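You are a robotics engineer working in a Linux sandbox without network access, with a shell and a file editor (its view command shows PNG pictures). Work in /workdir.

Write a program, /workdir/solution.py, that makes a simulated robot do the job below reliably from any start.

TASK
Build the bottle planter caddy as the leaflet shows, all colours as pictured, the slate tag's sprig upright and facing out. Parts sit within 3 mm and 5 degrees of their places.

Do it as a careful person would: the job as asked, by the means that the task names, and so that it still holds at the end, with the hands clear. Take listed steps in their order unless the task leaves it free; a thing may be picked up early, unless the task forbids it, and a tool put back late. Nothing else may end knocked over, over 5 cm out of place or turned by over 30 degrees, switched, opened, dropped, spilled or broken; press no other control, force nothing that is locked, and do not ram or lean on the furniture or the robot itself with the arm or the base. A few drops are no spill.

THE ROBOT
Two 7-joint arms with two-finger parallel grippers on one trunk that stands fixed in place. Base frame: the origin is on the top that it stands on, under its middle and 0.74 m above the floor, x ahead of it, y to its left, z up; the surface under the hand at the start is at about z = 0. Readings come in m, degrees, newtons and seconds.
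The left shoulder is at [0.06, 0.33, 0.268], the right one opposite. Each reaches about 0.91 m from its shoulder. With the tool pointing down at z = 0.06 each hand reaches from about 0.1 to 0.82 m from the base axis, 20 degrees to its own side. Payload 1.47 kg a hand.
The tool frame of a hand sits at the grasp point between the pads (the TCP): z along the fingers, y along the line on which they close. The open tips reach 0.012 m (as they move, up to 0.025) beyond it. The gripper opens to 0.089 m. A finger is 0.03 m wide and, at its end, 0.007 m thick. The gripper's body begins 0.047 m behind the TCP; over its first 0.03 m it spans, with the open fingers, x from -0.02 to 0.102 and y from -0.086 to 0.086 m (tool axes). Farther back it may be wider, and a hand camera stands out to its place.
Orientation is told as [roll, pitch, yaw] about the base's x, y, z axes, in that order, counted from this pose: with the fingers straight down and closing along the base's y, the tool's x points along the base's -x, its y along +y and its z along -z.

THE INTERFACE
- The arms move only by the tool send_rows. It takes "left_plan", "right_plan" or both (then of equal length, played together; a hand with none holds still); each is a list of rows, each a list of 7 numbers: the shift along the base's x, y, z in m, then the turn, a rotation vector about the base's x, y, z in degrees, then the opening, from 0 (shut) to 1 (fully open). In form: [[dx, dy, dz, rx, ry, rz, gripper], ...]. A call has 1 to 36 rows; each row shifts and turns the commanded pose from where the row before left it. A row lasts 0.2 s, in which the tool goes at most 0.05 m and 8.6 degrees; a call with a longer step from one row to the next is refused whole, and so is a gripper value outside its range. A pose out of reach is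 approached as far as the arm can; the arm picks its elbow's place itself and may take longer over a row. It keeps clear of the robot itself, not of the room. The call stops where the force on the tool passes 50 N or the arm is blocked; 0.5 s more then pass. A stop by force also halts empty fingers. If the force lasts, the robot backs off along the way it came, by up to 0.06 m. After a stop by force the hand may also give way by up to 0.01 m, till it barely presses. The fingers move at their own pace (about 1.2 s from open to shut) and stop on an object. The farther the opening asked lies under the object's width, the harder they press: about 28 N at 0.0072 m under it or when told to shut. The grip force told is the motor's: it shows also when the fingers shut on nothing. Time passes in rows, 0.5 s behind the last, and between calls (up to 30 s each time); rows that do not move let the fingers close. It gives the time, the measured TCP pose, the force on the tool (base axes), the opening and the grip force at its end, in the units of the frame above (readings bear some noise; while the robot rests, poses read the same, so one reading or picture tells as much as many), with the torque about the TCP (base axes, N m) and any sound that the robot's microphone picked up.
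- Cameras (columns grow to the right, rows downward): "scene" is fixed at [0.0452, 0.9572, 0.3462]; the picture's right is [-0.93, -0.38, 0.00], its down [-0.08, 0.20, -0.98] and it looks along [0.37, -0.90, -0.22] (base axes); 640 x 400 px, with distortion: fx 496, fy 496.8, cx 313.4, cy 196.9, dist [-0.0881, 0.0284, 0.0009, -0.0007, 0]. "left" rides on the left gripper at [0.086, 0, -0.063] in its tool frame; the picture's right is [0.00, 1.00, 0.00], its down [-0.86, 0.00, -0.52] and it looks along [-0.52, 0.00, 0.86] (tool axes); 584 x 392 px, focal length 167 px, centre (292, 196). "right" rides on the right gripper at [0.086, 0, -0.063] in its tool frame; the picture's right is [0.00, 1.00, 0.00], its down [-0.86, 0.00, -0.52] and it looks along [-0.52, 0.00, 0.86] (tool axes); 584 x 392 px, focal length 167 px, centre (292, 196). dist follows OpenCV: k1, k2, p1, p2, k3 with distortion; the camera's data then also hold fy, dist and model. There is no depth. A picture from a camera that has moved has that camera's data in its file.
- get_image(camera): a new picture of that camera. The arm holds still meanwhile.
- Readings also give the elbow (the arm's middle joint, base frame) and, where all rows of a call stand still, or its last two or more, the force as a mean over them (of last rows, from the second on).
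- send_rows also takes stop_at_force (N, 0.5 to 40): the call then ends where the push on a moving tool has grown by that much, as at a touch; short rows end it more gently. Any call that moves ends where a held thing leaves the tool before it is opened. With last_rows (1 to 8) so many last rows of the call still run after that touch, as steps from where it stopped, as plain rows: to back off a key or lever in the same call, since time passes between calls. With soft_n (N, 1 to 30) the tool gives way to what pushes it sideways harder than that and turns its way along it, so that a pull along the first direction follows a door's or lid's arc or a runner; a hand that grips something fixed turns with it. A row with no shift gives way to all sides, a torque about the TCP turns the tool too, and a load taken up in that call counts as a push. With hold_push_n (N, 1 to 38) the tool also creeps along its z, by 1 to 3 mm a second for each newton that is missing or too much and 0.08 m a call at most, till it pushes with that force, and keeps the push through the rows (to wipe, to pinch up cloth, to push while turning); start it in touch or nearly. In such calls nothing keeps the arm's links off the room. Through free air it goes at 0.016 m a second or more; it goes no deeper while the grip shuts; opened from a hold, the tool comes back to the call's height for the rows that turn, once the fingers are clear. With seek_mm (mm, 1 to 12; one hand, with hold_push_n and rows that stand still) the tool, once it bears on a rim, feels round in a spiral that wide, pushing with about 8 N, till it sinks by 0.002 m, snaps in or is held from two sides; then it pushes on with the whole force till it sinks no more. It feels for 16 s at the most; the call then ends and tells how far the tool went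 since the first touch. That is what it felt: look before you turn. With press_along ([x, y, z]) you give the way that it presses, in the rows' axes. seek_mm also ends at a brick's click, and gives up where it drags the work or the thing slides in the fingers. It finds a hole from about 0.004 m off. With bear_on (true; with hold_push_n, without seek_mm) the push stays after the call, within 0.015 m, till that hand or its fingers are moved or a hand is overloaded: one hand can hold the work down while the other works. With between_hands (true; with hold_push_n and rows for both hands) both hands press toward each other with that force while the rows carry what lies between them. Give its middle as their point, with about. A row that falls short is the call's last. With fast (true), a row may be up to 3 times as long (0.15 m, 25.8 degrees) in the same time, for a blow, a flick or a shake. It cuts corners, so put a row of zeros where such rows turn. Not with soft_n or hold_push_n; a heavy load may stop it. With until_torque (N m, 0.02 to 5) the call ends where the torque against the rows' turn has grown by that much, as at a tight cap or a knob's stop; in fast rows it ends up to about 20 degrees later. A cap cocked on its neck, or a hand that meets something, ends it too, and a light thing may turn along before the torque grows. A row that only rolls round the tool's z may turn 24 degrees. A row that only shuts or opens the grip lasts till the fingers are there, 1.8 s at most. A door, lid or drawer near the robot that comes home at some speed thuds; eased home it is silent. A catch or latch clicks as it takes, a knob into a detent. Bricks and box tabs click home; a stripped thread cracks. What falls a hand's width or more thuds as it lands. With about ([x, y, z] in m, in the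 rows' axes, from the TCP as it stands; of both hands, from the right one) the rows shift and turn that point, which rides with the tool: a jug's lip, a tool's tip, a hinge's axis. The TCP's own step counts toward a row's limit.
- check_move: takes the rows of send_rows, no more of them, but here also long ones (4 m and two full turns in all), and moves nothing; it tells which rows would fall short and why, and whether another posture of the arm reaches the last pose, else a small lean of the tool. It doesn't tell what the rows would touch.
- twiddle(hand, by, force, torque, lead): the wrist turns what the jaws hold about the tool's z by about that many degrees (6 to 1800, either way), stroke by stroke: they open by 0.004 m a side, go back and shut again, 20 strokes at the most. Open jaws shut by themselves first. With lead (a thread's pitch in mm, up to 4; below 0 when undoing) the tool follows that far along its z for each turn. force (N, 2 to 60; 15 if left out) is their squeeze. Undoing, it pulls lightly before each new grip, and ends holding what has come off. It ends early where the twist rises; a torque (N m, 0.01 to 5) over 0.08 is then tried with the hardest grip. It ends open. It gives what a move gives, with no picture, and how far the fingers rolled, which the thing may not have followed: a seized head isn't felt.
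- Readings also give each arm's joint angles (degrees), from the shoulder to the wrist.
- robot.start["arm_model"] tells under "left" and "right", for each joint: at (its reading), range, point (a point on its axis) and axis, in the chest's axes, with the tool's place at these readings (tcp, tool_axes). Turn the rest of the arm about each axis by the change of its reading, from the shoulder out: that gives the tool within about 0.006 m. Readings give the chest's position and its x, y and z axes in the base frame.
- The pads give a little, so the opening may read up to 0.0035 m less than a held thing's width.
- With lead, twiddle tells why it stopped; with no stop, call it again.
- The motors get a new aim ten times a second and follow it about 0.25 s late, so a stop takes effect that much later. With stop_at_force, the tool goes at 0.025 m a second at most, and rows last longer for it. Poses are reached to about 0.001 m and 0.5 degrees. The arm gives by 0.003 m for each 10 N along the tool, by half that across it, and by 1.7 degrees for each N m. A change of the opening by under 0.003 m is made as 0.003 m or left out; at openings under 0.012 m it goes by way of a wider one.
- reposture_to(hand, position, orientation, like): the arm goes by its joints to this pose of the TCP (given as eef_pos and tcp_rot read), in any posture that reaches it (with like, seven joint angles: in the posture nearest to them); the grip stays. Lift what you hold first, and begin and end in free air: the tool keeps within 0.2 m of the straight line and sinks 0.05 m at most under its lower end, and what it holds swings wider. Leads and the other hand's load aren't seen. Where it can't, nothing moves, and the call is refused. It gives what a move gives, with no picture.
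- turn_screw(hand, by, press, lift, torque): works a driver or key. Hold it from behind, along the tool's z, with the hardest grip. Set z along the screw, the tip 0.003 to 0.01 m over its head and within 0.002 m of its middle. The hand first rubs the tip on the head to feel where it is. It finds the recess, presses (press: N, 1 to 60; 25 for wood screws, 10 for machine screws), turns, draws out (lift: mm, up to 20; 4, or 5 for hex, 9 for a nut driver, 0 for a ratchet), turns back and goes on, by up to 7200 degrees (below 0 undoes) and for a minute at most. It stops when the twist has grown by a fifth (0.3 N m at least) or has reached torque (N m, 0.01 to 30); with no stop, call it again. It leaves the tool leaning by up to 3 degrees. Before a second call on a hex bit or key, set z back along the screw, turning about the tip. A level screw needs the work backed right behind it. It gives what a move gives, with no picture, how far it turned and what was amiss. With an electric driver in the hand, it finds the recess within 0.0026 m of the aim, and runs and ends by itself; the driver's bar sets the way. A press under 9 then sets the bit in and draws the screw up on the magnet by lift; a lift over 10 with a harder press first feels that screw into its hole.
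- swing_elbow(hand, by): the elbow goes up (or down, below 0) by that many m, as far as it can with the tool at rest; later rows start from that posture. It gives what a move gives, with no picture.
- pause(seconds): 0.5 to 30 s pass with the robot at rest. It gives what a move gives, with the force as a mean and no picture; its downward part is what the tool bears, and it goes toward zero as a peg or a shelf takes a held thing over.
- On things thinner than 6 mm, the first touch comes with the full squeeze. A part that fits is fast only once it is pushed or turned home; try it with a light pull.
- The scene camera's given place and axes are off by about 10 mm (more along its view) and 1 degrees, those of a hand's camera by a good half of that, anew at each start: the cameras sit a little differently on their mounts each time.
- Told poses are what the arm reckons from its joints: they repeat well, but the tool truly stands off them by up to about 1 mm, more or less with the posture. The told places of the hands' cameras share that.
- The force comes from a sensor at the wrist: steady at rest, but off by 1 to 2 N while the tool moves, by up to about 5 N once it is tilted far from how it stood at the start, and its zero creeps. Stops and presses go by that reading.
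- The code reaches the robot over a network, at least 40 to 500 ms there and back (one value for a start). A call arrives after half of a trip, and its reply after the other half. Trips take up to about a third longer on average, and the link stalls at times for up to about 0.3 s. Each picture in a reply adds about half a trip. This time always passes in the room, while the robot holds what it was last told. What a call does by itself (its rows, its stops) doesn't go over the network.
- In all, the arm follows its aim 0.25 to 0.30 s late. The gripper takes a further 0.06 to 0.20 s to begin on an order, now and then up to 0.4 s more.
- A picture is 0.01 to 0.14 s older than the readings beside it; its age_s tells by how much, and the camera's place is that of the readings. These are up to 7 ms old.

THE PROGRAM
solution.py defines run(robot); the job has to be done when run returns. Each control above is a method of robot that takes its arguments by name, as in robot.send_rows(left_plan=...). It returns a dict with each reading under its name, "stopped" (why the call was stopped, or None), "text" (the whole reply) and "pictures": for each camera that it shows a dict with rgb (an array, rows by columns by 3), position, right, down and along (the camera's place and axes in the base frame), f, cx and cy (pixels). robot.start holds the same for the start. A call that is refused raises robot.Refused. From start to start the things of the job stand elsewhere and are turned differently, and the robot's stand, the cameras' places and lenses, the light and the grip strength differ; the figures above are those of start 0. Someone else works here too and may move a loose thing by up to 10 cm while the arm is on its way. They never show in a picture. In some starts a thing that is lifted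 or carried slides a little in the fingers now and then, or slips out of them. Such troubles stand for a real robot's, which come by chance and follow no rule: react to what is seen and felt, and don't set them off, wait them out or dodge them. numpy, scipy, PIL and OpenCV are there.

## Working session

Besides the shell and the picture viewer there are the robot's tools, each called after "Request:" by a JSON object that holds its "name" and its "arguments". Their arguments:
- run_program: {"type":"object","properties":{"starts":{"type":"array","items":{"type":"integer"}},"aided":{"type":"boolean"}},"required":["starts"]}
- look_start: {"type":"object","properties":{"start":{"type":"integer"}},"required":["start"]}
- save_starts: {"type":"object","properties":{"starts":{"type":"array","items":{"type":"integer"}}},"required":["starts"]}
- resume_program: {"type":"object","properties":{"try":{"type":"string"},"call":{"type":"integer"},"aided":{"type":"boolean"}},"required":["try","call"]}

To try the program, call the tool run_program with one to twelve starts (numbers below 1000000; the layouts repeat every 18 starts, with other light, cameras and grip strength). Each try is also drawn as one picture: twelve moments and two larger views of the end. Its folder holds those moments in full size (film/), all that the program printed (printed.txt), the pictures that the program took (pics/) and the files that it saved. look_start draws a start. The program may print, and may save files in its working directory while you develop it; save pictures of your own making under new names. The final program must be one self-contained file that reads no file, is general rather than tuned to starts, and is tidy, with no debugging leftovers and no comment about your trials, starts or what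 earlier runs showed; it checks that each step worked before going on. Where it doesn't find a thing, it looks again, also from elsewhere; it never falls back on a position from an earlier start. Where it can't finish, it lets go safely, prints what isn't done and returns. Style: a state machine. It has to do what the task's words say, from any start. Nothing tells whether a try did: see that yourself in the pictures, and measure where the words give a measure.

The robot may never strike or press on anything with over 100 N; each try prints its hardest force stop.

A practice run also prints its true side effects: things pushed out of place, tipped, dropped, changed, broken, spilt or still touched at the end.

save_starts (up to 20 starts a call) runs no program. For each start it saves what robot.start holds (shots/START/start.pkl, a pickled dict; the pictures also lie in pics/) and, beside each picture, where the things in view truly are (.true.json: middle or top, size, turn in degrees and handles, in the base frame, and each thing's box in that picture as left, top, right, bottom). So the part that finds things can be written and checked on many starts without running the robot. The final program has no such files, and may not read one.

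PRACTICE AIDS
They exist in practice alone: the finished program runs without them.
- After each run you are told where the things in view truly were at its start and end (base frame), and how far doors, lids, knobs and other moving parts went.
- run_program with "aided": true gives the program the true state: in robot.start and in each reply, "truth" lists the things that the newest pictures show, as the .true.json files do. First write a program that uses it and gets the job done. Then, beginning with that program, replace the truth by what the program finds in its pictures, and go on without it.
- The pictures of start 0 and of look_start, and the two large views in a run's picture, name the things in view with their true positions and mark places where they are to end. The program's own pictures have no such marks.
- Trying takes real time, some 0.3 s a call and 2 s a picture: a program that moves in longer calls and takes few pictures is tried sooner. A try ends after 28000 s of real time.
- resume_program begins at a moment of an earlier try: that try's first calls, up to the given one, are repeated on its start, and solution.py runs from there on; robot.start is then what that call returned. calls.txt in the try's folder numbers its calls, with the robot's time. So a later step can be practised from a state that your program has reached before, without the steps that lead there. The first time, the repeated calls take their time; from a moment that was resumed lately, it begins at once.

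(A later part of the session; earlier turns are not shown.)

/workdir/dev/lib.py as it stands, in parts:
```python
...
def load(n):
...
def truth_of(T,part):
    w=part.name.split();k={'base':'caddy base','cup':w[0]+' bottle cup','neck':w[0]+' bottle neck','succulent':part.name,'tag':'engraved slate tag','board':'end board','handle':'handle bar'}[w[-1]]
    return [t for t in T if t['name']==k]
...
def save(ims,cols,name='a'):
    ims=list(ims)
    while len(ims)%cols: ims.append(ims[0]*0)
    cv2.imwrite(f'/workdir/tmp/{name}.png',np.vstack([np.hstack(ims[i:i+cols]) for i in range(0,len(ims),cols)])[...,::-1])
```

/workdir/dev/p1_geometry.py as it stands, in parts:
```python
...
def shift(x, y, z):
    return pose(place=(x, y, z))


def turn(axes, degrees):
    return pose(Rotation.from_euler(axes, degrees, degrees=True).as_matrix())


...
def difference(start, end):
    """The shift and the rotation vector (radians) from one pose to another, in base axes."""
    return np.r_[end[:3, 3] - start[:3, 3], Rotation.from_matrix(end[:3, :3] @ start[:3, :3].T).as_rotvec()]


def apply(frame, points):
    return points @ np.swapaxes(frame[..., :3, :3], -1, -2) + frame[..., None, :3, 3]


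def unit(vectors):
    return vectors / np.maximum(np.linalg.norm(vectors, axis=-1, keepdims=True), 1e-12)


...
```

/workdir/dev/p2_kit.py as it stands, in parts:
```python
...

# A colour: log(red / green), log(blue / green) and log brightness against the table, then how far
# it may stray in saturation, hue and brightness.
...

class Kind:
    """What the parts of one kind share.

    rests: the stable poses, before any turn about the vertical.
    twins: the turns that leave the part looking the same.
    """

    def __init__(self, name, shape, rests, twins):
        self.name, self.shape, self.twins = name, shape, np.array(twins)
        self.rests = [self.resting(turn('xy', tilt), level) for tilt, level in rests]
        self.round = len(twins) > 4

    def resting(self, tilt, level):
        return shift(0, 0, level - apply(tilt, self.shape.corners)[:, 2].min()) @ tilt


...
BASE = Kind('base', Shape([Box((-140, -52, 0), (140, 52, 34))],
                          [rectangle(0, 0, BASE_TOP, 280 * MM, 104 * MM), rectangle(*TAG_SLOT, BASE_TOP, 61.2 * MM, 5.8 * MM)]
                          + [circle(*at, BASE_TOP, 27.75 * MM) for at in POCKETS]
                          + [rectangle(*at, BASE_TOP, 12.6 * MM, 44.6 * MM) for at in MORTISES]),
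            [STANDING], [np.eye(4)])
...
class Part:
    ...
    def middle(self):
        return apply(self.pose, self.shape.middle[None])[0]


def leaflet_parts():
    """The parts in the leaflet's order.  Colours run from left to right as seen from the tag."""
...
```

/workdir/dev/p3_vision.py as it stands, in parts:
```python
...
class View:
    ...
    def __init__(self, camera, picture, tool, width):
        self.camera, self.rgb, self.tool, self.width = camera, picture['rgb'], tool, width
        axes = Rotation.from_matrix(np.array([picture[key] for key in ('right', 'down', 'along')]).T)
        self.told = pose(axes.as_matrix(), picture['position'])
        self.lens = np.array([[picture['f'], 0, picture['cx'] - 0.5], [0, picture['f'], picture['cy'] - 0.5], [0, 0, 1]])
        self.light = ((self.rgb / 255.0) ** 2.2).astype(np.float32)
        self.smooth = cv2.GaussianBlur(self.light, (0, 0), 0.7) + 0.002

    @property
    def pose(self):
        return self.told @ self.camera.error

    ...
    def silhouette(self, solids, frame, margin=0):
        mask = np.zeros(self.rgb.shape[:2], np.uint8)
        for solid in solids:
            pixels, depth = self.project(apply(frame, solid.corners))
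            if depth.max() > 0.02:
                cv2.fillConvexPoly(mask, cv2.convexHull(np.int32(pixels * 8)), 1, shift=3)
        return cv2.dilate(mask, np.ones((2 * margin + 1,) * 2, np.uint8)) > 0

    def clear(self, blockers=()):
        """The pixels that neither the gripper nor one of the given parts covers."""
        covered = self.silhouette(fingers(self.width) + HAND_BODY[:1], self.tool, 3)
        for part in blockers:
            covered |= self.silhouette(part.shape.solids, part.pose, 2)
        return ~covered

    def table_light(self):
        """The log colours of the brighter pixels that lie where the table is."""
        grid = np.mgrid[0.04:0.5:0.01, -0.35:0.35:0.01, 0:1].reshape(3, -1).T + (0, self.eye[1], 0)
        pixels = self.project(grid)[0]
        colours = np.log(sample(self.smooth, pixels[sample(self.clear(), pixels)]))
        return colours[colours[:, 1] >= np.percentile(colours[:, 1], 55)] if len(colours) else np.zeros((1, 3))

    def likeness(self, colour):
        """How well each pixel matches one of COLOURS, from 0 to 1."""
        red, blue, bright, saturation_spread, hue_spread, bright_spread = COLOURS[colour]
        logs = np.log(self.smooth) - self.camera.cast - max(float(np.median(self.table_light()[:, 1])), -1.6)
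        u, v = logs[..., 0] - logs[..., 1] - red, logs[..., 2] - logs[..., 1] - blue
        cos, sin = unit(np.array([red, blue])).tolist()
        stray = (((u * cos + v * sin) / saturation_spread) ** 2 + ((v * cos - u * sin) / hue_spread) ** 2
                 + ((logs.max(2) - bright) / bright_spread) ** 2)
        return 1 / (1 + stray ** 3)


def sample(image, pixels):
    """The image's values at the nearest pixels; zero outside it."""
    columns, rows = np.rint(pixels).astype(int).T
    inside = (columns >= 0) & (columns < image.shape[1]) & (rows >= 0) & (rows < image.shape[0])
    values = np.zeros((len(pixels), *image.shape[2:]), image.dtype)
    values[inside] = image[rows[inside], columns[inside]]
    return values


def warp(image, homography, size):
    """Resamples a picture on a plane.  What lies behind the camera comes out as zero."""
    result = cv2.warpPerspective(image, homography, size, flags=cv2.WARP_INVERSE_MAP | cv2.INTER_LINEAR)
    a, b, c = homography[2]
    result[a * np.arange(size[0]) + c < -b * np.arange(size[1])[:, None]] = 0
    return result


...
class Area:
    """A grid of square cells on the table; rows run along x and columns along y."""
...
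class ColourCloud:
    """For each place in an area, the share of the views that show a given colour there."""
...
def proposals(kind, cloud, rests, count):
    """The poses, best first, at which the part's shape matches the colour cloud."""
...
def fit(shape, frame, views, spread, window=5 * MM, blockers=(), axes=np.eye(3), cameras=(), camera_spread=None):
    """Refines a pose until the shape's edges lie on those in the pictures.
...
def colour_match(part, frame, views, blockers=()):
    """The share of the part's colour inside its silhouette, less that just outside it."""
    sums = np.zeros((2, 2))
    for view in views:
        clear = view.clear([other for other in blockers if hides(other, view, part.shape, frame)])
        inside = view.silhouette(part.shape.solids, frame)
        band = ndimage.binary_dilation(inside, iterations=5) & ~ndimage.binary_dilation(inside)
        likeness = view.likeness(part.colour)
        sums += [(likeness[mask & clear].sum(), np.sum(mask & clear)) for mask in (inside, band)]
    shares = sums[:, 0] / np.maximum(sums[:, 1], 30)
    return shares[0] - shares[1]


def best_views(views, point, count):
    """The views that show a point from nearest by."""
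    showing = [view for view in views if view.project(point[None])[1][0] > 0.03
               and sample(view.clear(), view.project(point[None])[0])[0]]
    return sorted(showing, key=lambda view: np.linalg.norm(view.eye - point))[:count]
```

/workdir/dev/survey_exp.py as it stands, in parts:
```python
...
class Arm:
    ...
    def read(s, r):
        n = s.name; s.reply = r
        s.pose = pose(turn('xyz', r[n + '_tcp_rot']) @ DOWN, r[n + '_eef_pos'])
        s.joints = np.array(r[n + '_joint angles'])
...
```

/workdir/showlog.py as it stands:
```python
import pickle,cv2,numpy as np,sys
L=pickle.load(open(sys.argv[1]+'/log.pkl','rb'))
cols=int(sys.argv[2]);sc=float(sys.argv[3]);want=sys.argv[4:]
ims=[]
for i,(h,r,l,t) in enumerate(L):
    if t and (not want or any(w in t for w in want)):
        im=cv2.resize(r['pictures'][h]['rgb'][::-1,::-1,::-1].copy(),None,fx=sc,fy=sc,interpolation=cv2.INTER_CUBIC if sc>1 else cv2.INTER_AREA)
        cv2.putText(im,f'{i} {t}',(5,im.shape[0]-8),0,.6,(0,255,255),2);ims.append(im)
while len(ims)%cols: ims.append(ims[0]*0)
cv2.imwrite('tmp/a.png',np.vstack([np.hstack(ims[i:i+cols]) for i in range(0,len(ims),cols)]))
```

View /workdir/tmp/a.png

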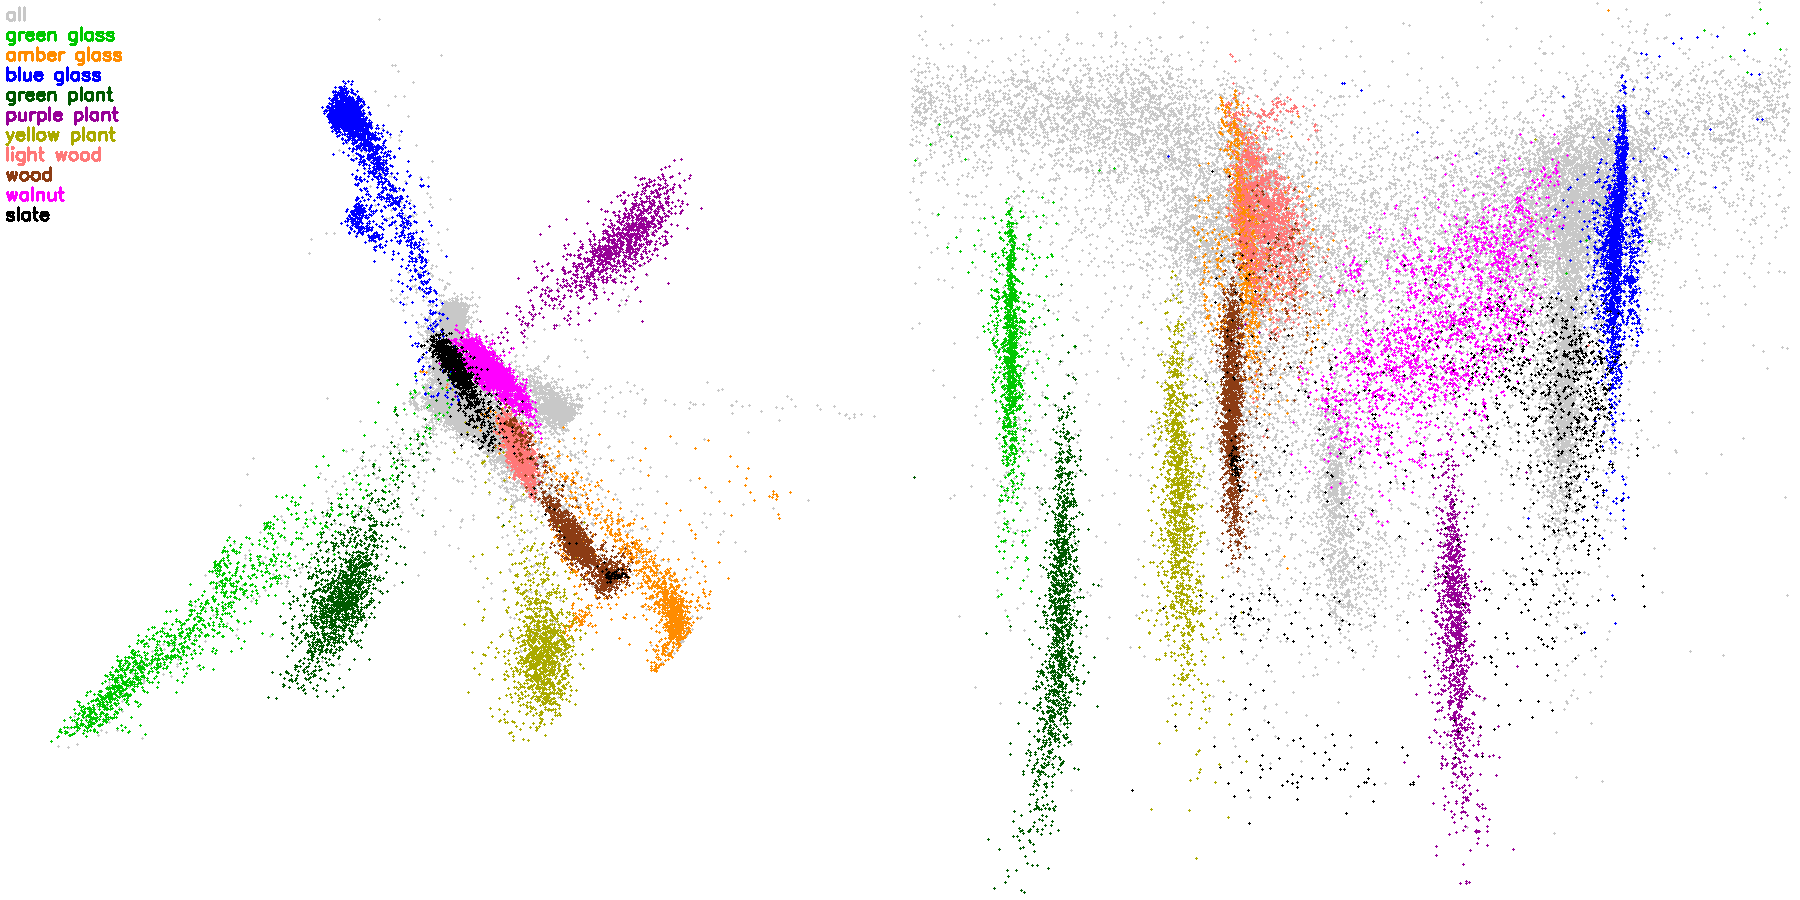

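```bash
cd /workdir/dev && python3 - <<'EOF'
import re
s=open('p2_kit.py').read()
a=s.index('# A colour:');b=s.index('class Kind')
s=s[:a]+'''# A colour: a path in the plane of log(red / green) and log(blue / green), the path's half width,
# and the range of log brightness against the table.
COLOURS = {
    'green glass': ([(-0.6, -0.46), (-1.6, -1.38)], 0.18, (-2.6, 0.6)),
    'amber glass': ([(0.75, -0.55), (0.97, -0.98), (1.35, -0.45), (0.9, -0.42)], 0.17, (-2.0, 1.0)),
    'blue glass': ([(-0.2, 0.62), (-0.5, 1.3)], 0.18, (-2.4, 1.0)),
    'green plant': ([(-0.3, -0.5), (-0.6, -1.15)], 0.17, (-5.0, -1.6)),
    'purple plant': ([(0.45, 0.4), (0.9, 0.9)], 0.2, (-5.0, -1.6)),
    'yellow plant': ([(0.33, -0.75), (0.4, -1.35)], 0.16, (-4.2, -0.9)),
    'light wood': ([(0.23, -0.1), (0.35, -0.38)], 0.09, (-1.3, 0.7)),
    'wood': ([(0.26, -0.17), (0.72, -0.78)], 0.1, (-2.9, 0.5)),
    'walnut': ([(0.1, 0.23), (0.33, -0.04), (0.5, -0.2)], 0.075, (-2.6, -0.1)),
    'slate': ([(-0.04, 0.24), (0.1, -0.1)], 0.12, (-4.5, -1.1)),
}


'''+s[b:]
open('p2_kit.py','w').write(s)
s=open('p3_vision.py').read()
a=s.index('        red, blue, bright, saturation');b=s.index('def sample(')
s=s[:a]+'''        path, half_width, (darkest, brightest) = COLOURS[colour]
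        light = self.smooth * np.exp(-self.camera.cast - max(float(np.median(self.table_light()[:, 1])), -1.6))
        peak = np.maximum(np.maximum(light[..., 0], light[..., 1]), light[..., 2])
        red, green, blue = cv2.split(np.log(light + 0.15 * peak[..., None]))
        stray = np.inf
        for (u0, v0), (u1, v1) in zip(path, path[1:]):
            u, v, du, dv = red - green - u0, blue - green - v0, u1 - u0, v1 - v0
            along = np.clip((u * du + v * dv) / (du * du + dv * dv), 0, 1)
            stray = np.minimum(stray, ((u - along * du) ** 2 + (v - along * dv) ** 2) / half_width ** 2)
        stray += ((np.log(peak) - np.clip(np.log(peak), darkest, brightest)) / 0.3) ** 2
        return 1 / (1 + stray * stray * stray)


'''+s[b:]
s=s.replace('''    def likeness(self, colour):
        """How well each pixel matches one of COLOURS, from 0 to 1."""
''','''    def likeness(self, colour):
        """How well each pixel matches one of COLOURS, from 0 to 1."""
        if self.matched[0] != colour:
            self.matched = colour, self.match(colour)
        return self.matched[1]

    def match(self, colour):
''').replace('''        self.smooth = cv2.GaussianBlur(self.light, (0, 0), 0.7) + 0.002
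''','''        self.smooth = cv2.GaussianBlur(self.light, (0, 0), 0.7) + 0.002
        self.matched = None, None
''').replace("band = ndimage.binary_dilation(inside, iterations=5) & ~ndimage.binary_dilation(inside)","band = view.silhouette(part.shape.solids, frame, 5) & ~view.silhouette(part.shape.solids, frame, 1)")
open('p3_vision.py','w').write(s)
EOF
cat > t2.py <<'EOF'
from lib import *
cal=pickle.load(open('/workdir/tmp/cal.pkl','rb'))
for n in map(int,sys.argv[1:]):
    st,cams,V,T=load(n)
    for h,c in cams.items(): c.error,c.cast=cal[n,h]
    area=Area((-.03,-.5),(.72,1.0));parts=leaflet_parts();clouds={}
    print('==',n)
    for p in parts:
        if p.name=='right end board': continue
        t0=time.time()
        if p.colour not in clouds: clouds={p.colour:ColourCloud(V,p.colour,area)}
        pr=proposals(p.kind,clouds[p.colour],p.kind.rests,3);t1=time.time()
        tr=truth_of(T,p);out=[]
        if p.kind is BASE:
            s,f=pr[0];vs=best_views(V,f[:3,3],16);r=[]
            for ff in(f,f@shift(0,.016,0)@turn('z',180)):
                r.append(fit(p.shape,ff,vs,(10,10,1,.2,.2,5),6*MM))
            f=max(r,key=lambda x:x[1])[0];e0=[c.error.copy() for c in cams.values()]
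            g,su=fit(p.shape,f,vs,(10,10,.3,.1,.1,5),3*MM,cameras=list(cams.values()),camera_spread=(2,2,2,.4,.4,.4))
            print('  base',[round(x[1],2) for x in r],round(su,2),(g[:2,3]-tr[0]['centre'][:2])*1e3,[difference(a,c.error)*([1e3]*3+[57.3]*3) for a,c in zip(e0,cams.values())]);continue
        for s,f in pr[:8]:
            vs=best_views(V,apply(f,p.shape.middle[None])[0],6)
            g,su=fit(p.shape,f,vs,(8,8,1,.5,.5,8));cm=colour_match(p,g,vs)
            m=apply(g,p.shape.middle[None])[0];e=min(np.linalg.norm((m-t['centre'])[:2]) for t in tr)*1e3 if tr else -1
            out.append((su*cm,'%.2f/%.2f/%.2f(%s%.1f)'%(s,su,cm,'' if f[2,2]>.9 else 'L',e)))
        print('  ',p.name,' '.join(o for _,o in sorted(out)[::-1][:4]),'%.1f+%.1fs'%(t1-t0,time.time()-t1))
EOF
python3 t2.py 14 4 1
```

```text
== 14
  base [np.float32(0.79), np.float32(0.56)] 0.91 [-0.44 -0.03] [array([ 0.76, -0.26, -2.24, -0.17, -0.11,  0.03]), array([-0.09, -1.25,  1.72, -0.05, -0.03,  0.06])]
   green cup 0.69/0.57/0.50(0.2) 0.51/0.47/0.49(293.9) 0.32/0.30/0.39(L9.0) 0.06/0.34/0.16(L446.2) 1.5+0.4s
   amber cup 0.38/0.58/0.40(0.8) 0.20/0.24/0.32(L389.6) 0.17/0.24/0.30(L9.6) 0.07/0.22/0.30(393.4) 1.3+0.3s
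   blue cup 0.60/0.56/0.49(0.4) 0.35/0.29/0.36(340.0) 0.26/0.23/0.35(L8.5) 0.08/0.18/0.24(L334.5) 1.2+0.4s
   green neck 0.54/0.75/0.55(0.2) 0.53/0.52/0.57(292.1) 0.42/0.47/0.51(2.1) 0.33/0.25/0.49(286.0) 1.4+0.7s
   amber neck 0.25/0.69/0.44(L0.8) 0.30/0.34/0.44(379.2) 0.18/0.28/0.37(370.7) 0.30/0.27/0.31(L409.1) 1.3+0.5s
   blue neck 0.59/0.71/0.61(0.9) 0.49/0.43/0.53(1.0) 0.49/0.39/0.49(339.1) 0.33/0.32/0.43(335.8) 1.2+0.6s
   green succulent 0.63/0.60/0.58(0.6) 0.55/0.30/0.47(L4.3) 1.3+0.1s
   purple succulent 0.63/0.63/0.56(0.6) 0.56/0.25/0.47(L8.0) 1.3+0.1s
   yellow succulent 0.62/0.63/0.57(0.5) 0.55/0.26/0.46(L8.8) 1.3+0.1s
   slate tag 0.52/0.62/0.38(0.0) 0.39/0.20/0.59(L388.8) 0.37/0.33/0.26(L940.5) 0.37/0.32/0.26(525.3) 1.3+0.4s
   left end board 0.42/0.68/0.55(0.4) 0.51/0.66/0.55(0.2) 0.52/0.22/0.52(L279.1) 0.52/0.19/0.55(L381.8) 1.2+0.6s
   handle 0.45/0.70/0.59(0.7) 0.43/0.48/0.61(0.6) 0.15/0.11/0.05(882.8) 0.15/0.09/0.03(886.7) 1.3+0.5s
== 4
  base [np.float32(0.9), np.float32(0.65)] 0.91 [-0.52  0.46] [array([-0.73, -0.88, -0.7 , -0.12,  0.06,  0.02]), array([ 0.32, -0.52,  0.16,  0.06, -0.  ,  0.1 ])]
   green cup 0.49/0.67/0.40(1.0) 0.66/0.39/0.46(179.6) 0.38/0.21/0.32(L204.2) 0.21/0.17/0.28(L3.4) 1.3+0.4s
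   amber cup 0.41/0.64/0.41(0.7) 0.48/0.49/0.49(215.0) 0.23/0.25/0.26(L17.0) 0.18/0.20/0.33(L212.5) 1.2+0.4s
   blue cup 0.58/0.65/0.49(0.7) 0.67/0.41/0.48(287.1) 0.24/0.24/0.36(L5.5) 0.31/0.19/0.34(L300.6) 1.2+0.4s
   green neck 0.63/0.75/0.58(1.3) 0.39/0.53/0.47(177.5) 0.52/0.37/0.53(10.2) 0.27/0.24/0.43(183.5) 1.2+0.6s
   amber neck 0.48/0.85/0.58(0.4) 0.39/0.45/0.54(2.8) 0.37/0.38/0.45(204.8) 0.30/0.30/0.38(199.5) 1.3+0.6s
   blue neck 0.69/0.80/0.59(0.7) 0.45/0.49/0.55(282.3) 0.58/0.49/0.55(4.5) 0.38/0.28/0.33(L297.8) 1.3+0.6s
   green succulent 0.62/0.64/0.59(1.7) 0.54/0.33/0.45(L7.3) 1.3+0.1s
   purple succulent 0.59/0.68/0.60(0.7) 0.52/0.29/0.52(L6.6) 1.3+0.1s
   yellow succulent 0.63/0.60/0.60(0.4) 0.56/0.30/0.49(L8.9) 0.28/0.32/0.28(603.6) 0.26/0.25/0.27(L594.7) 1.3+0.4s
   slate tag 0.65/0.67/0.64(0.3) 0.32/0.31/0.46(L378.1) 0.30/0.35/0.40(489.6) 0.34/0.23/0.44(L384.2) 1.3+0.4s
   left end board 0.61/0.63/0.79(0.9) 0.54/0.62/0.77(0.5) 0.55/0.40/0.57(L406.4) 0.50/0.35/0.56(L316.8) 1.1+0.5s
   handle 0.75/0.89/0.81(0.3) 0.72/0.46/0.79(1.4) 0.26/0.23/0.30(875.2) 0.26/0.26/0.24(814.7) 1.2+0.5s
== 1
  base [np.float32(0.76), np.float32(0.57)] 0.83 [-0.14  0.83] [array([ 1.22,  0.93, -0.28,  0.11, -0.11, -0.02]), array([-2.78,  2.75,  0.17,  0.32,  0.25, -0.13])]
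   green cup 0.57/0.59/0.48(1.2) 0.47/0.41/0.45(323.5) 0.27/0.27/0.36(L12.3) 0.13/0.17/0.27(L323.5) 1.1+0.4s
   amber cup 0.30/0.59/0.37(0.8) 0.64/0.35/0.52(233.1) 0.13/0.20/0.22(L8.3) 0.22/0.13/0.26(L227.5) 1.4+0.3s
   blue cup 0.60/0.60/0.50(1.5) 0.53/0.42/0.53(177.9) 0.26/0.19/0.35(L4.5) 0.13/0.15/0.30(L183.8) 1.2+0.4s
   green neck 0.51/0.77/0.54(0.8) 0.50/0.51/0.54(321.3) 0.36/0.48/0.50(1.0) 0.36/0.32/0.47(313.1) 1.2+0.9s
   amber neck 0.67/0.81/0.64(1.0) 0.49/0.46/0.62(0.6) 0.25/0.42/0.40(232.5) 0.17/0.29/0.37(230.2) 1.7+0.9s
   blue neck 0.63/0.83/0.64(1.2) 0.48/0.51/0.55(176.7) 0.53/0.41/0.60(4.0) 0.31/0.34/0.51(176.9) 1.7+1.0s
   green succulent 0.61/0.55/0.61(3.0) 0.54/0.27/0.50(L5.7) 1.5+0.1s
   purple succulent 0.61/0.65/0.59(1.3) 0.54/0.22/0.44(L6.6) 1.3+0.2s
   yellow succulent 0.60/0.66/0.54(0.6) 0.53/0.24/0.44(L3.9) 1.4+0.1s
   slate tag 0.53/0.54/0.37(2.2) 0.40/0.26/0.43(L407.2) 0.42/0.32/0.35(L941.7) 0.33/0.32/0.34(516.4) 1.5+0.6s
   left end board 0.54/0.54/0.64(2.3) 0.41/0.51/0.66(4.0) 0.55/0.23/0.52(L295.7) 0.55/0.19/0.52(L380.0) 1.4+0.7s
   handle 0.59/0.69/0.67(1.1) 0.55/0.38/0.68(2.8) 0.14/0.04/0.04(909.3) 0.14/0.03/0.03(917.1) 1.5+0.7s
```

```bash
cd /workdir/dev && cat >> p3_vision.py <<'EOF'
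# ---------------------------------------------------------------------- everything else

def stereo_points(one, other):
    """The points that two views agree on, where the pictures show some texture."""
    baseline, focal, size, farthest = other.eye - one.eye, 150.0, 480, 0.5
    across = unit(baseline)
    down = unit(np.cross(-UP, across))
    axes = np.array([across, down, np.cross(across, down)]).T
    lens = np.array([[focal, 0, size / 2], [0, focal, size / 2], [0, 0, 1]])
    greys, frees = [], []
    for view in (one, other):
        mapping = view.lens @ view.pose[:3, :3].T @ axes @ inverse(lens)
        shade = warp(np.log(view.smooth.mean(2) + 0.01), mapping, (size, size))
        frees.append(cv2.erode(warp(np.uint8(view.clear()), mapping, (size, size)), np.ones((5, 5))) > 0)
        greys.append(shade)
    span = focal * np.linalg.norm(baseline)
    least, count = int(span / farthest), 16 * int(np.ceil(span * (1 / 0.13 - 1 / farthest) / 16))
    padded = [np.pad(np.uint8(np.clip(230 + 50 * (grey - np.median(grey[free])) - 50, 0, 255)), ((0, 0), (least + count, 0)))
              for grey, free in zip(greys, frees)]
    matcher = cv2.StereoSGBM_create(least, count, 5, P1=200, P2=1200, disp12MaxDiff=1, preFilterCap=20,
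                                    uniquenessRatio=15, speckleWindowSize=60, speckleRange=1, mode=cv2.STEREO_SGBM_MODE_HH4)
    disparity = matcher.compute(*padded)[:, least + count:] / 16
    textured = cv2.blur(np.abs(cv2.Sobel(greys[0], cv2.CV_32F, 1, 0)), (3, 3)) > 0.25
    rows, columns = np.nonzero((disparity > least) & frees[0] & textured)
    disparity = disparity[rows, columns]
    shared = sample(frees[1], np.c_[columns - disparity, rows])
    rays = np.c_[columns, rows, np.ones(len(rows))] @ (axes @ inverse(lens)).T
    return (one.eye + rays * (span / disparity)[:, None])[shared]


def height_map(views, area):
    """The height of whatever stands in each cell, where several pairs of views agree on it."""
    votes = np.zeros((*area.counts, int(0.32 / area.cell)), np.uint8)
    for one, other in itertools.combinations(views, 2):
        if 0.05 < np.linalg.norm(one.eye - other.eye) < 0.2:
            cells = np.rint((stereo_points(one, other) - (*area.low, 0)) / area.cell).astype(int)
            hit = np.zeros(votes.shape, bool)
            hit[tuple(cells[np.all((cells >= 0) & (cells < votes.shape), axis=1)].T)] = True
            votes += hit
    return votes


EOF
cat > t3.py <<'EOF'
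from lib import *
cal=pickle.load(open('/workdir/tmp/cal.pkl','rb'));ims=[]
for n in map(int,sys.argv[1:]):
    st,cams,V,T=load(n)
    for h,c in cams.items(): c.error,c.cast=cal[n,h]
    area=Area((-.03,-.6),(.8,1.0),6*MM);t0=time.time()
    vo=height_map(V,area);print(time.time()-t0)
    for th in(2,3):
        occ=vo>=th
        lab,k=ndimage.label(occ,np.ones((3,3,3)));sz=np.bincount(lab.ravel());occ&=sz[lab]>=4
        H=(occ*np.arange(vo.shape[2])).max(2)*area.cell
        im=cv2.applyColorMap(np.uint8(H/.3*255),cv2.COLORMAP_TURBO)[::-1,::-1,::-1]
        ims.append(cv2.resize(im,None,fx=3,fy=3,interpolation=0))
save(ims,2)
EOF
python3 t3.py 14 4 1
```

```text
4.300233840942383
3.389641761779785
2.701150894165039
```

View /workdir/tmp/a.png

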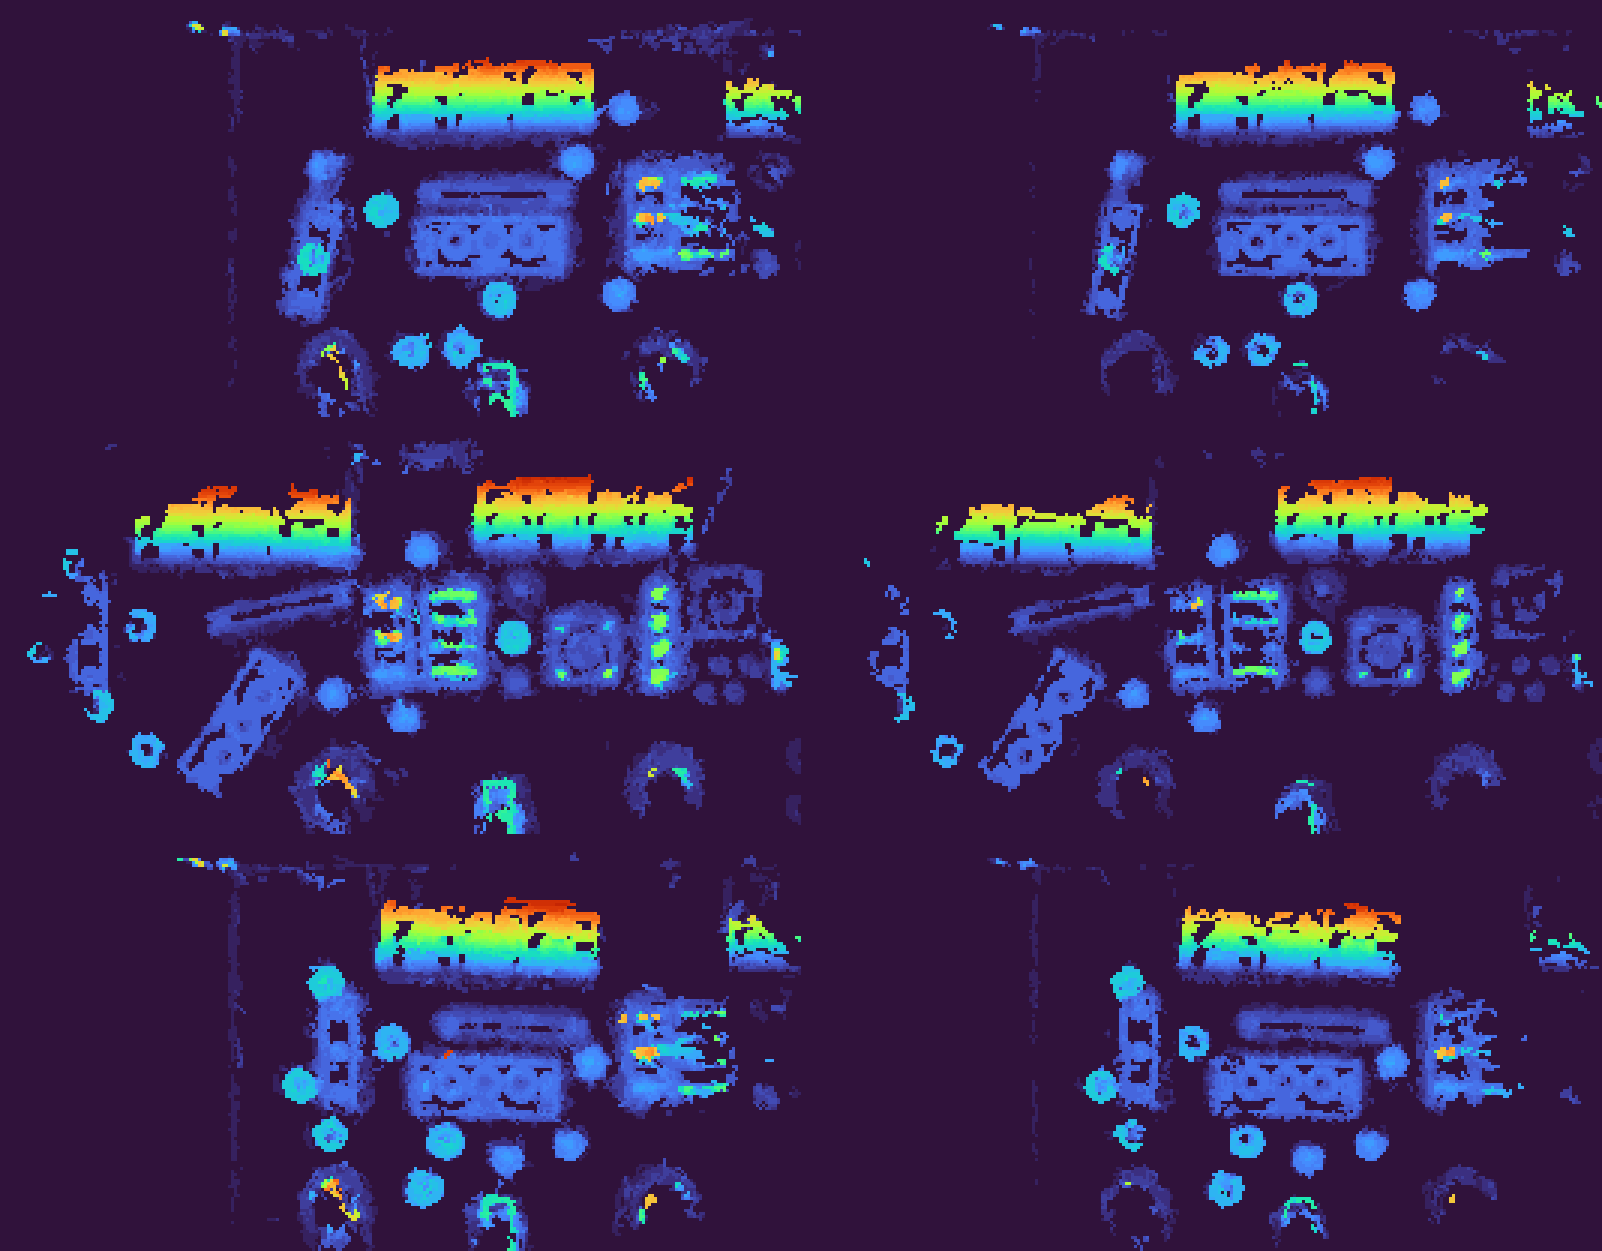

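```bash
cd /workdir
python3 showlog.py runs/007_start1 2 1.4 tag_pre tag_up handle_pre handle_up
```

```text
(no output)
```

View /workdir/tmp/a.png

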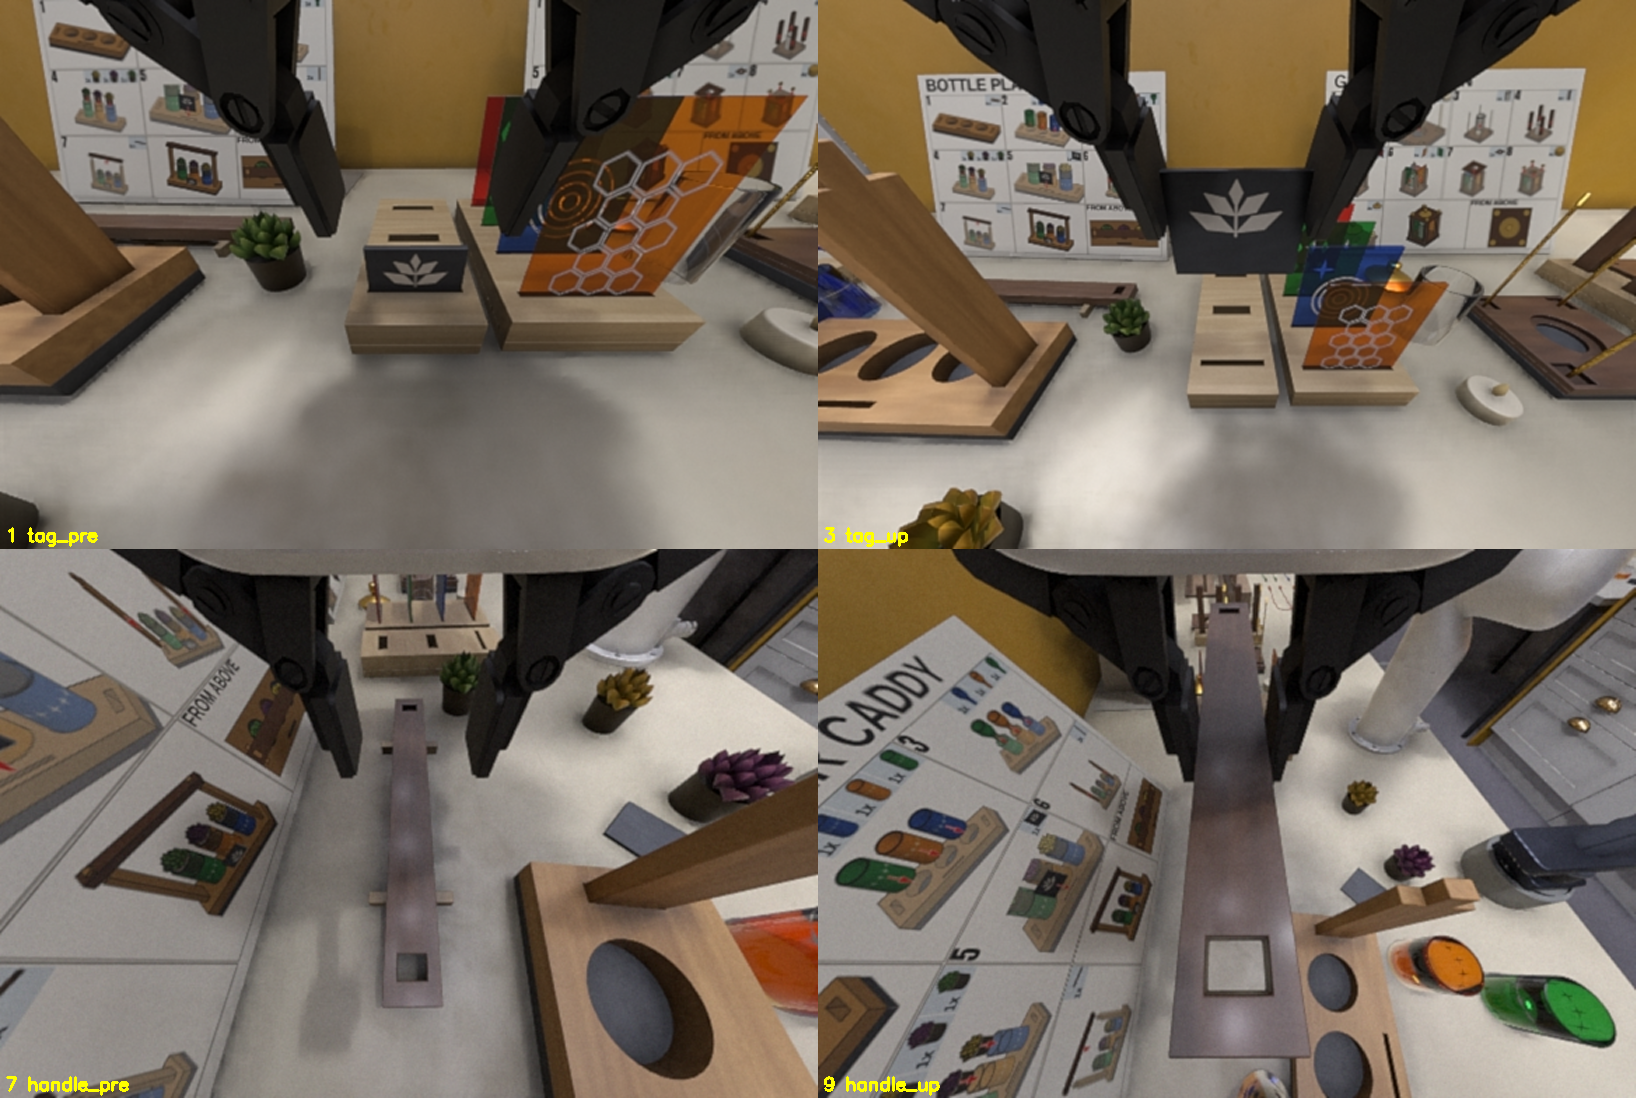

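```bash
cd /workdir; ls; ls dev; wc -l dev/*.py
```

```text
dev
e1.py
e2.py
e3.py
e4.py
explib.py
geo.py
kin.py
lay.py
m1.py
m2.py
m3.py
pics
runs
shots
showlog.py
solution.py
start0
tmp
tools_mont.py
ba.py
colstat.py
colstat2.py
colstat3.py
crops.py
lib.py
p1_geometry.py
p2_kit.py
p3_vision.py
showsurvey.py
survey_exp.py
t1.py
t2.py
t3.py
   57 dev/ba.py
   49 dev/colstat.py
   22 dev/colstat2.py
   13 dev/colstat3.py
   19 dev/crops.py
   27 dev/lib.py
  178 dev/p1_geometry.py
  104 dev/p2_kit.py
  370 dev/p3_vision.py
   10 dev/showsurvey.py
   54 dev/survey_exp.py
   17 dev/t1.py
   26 dev/t2.py
   14 dev/t3.py
  960 total
```

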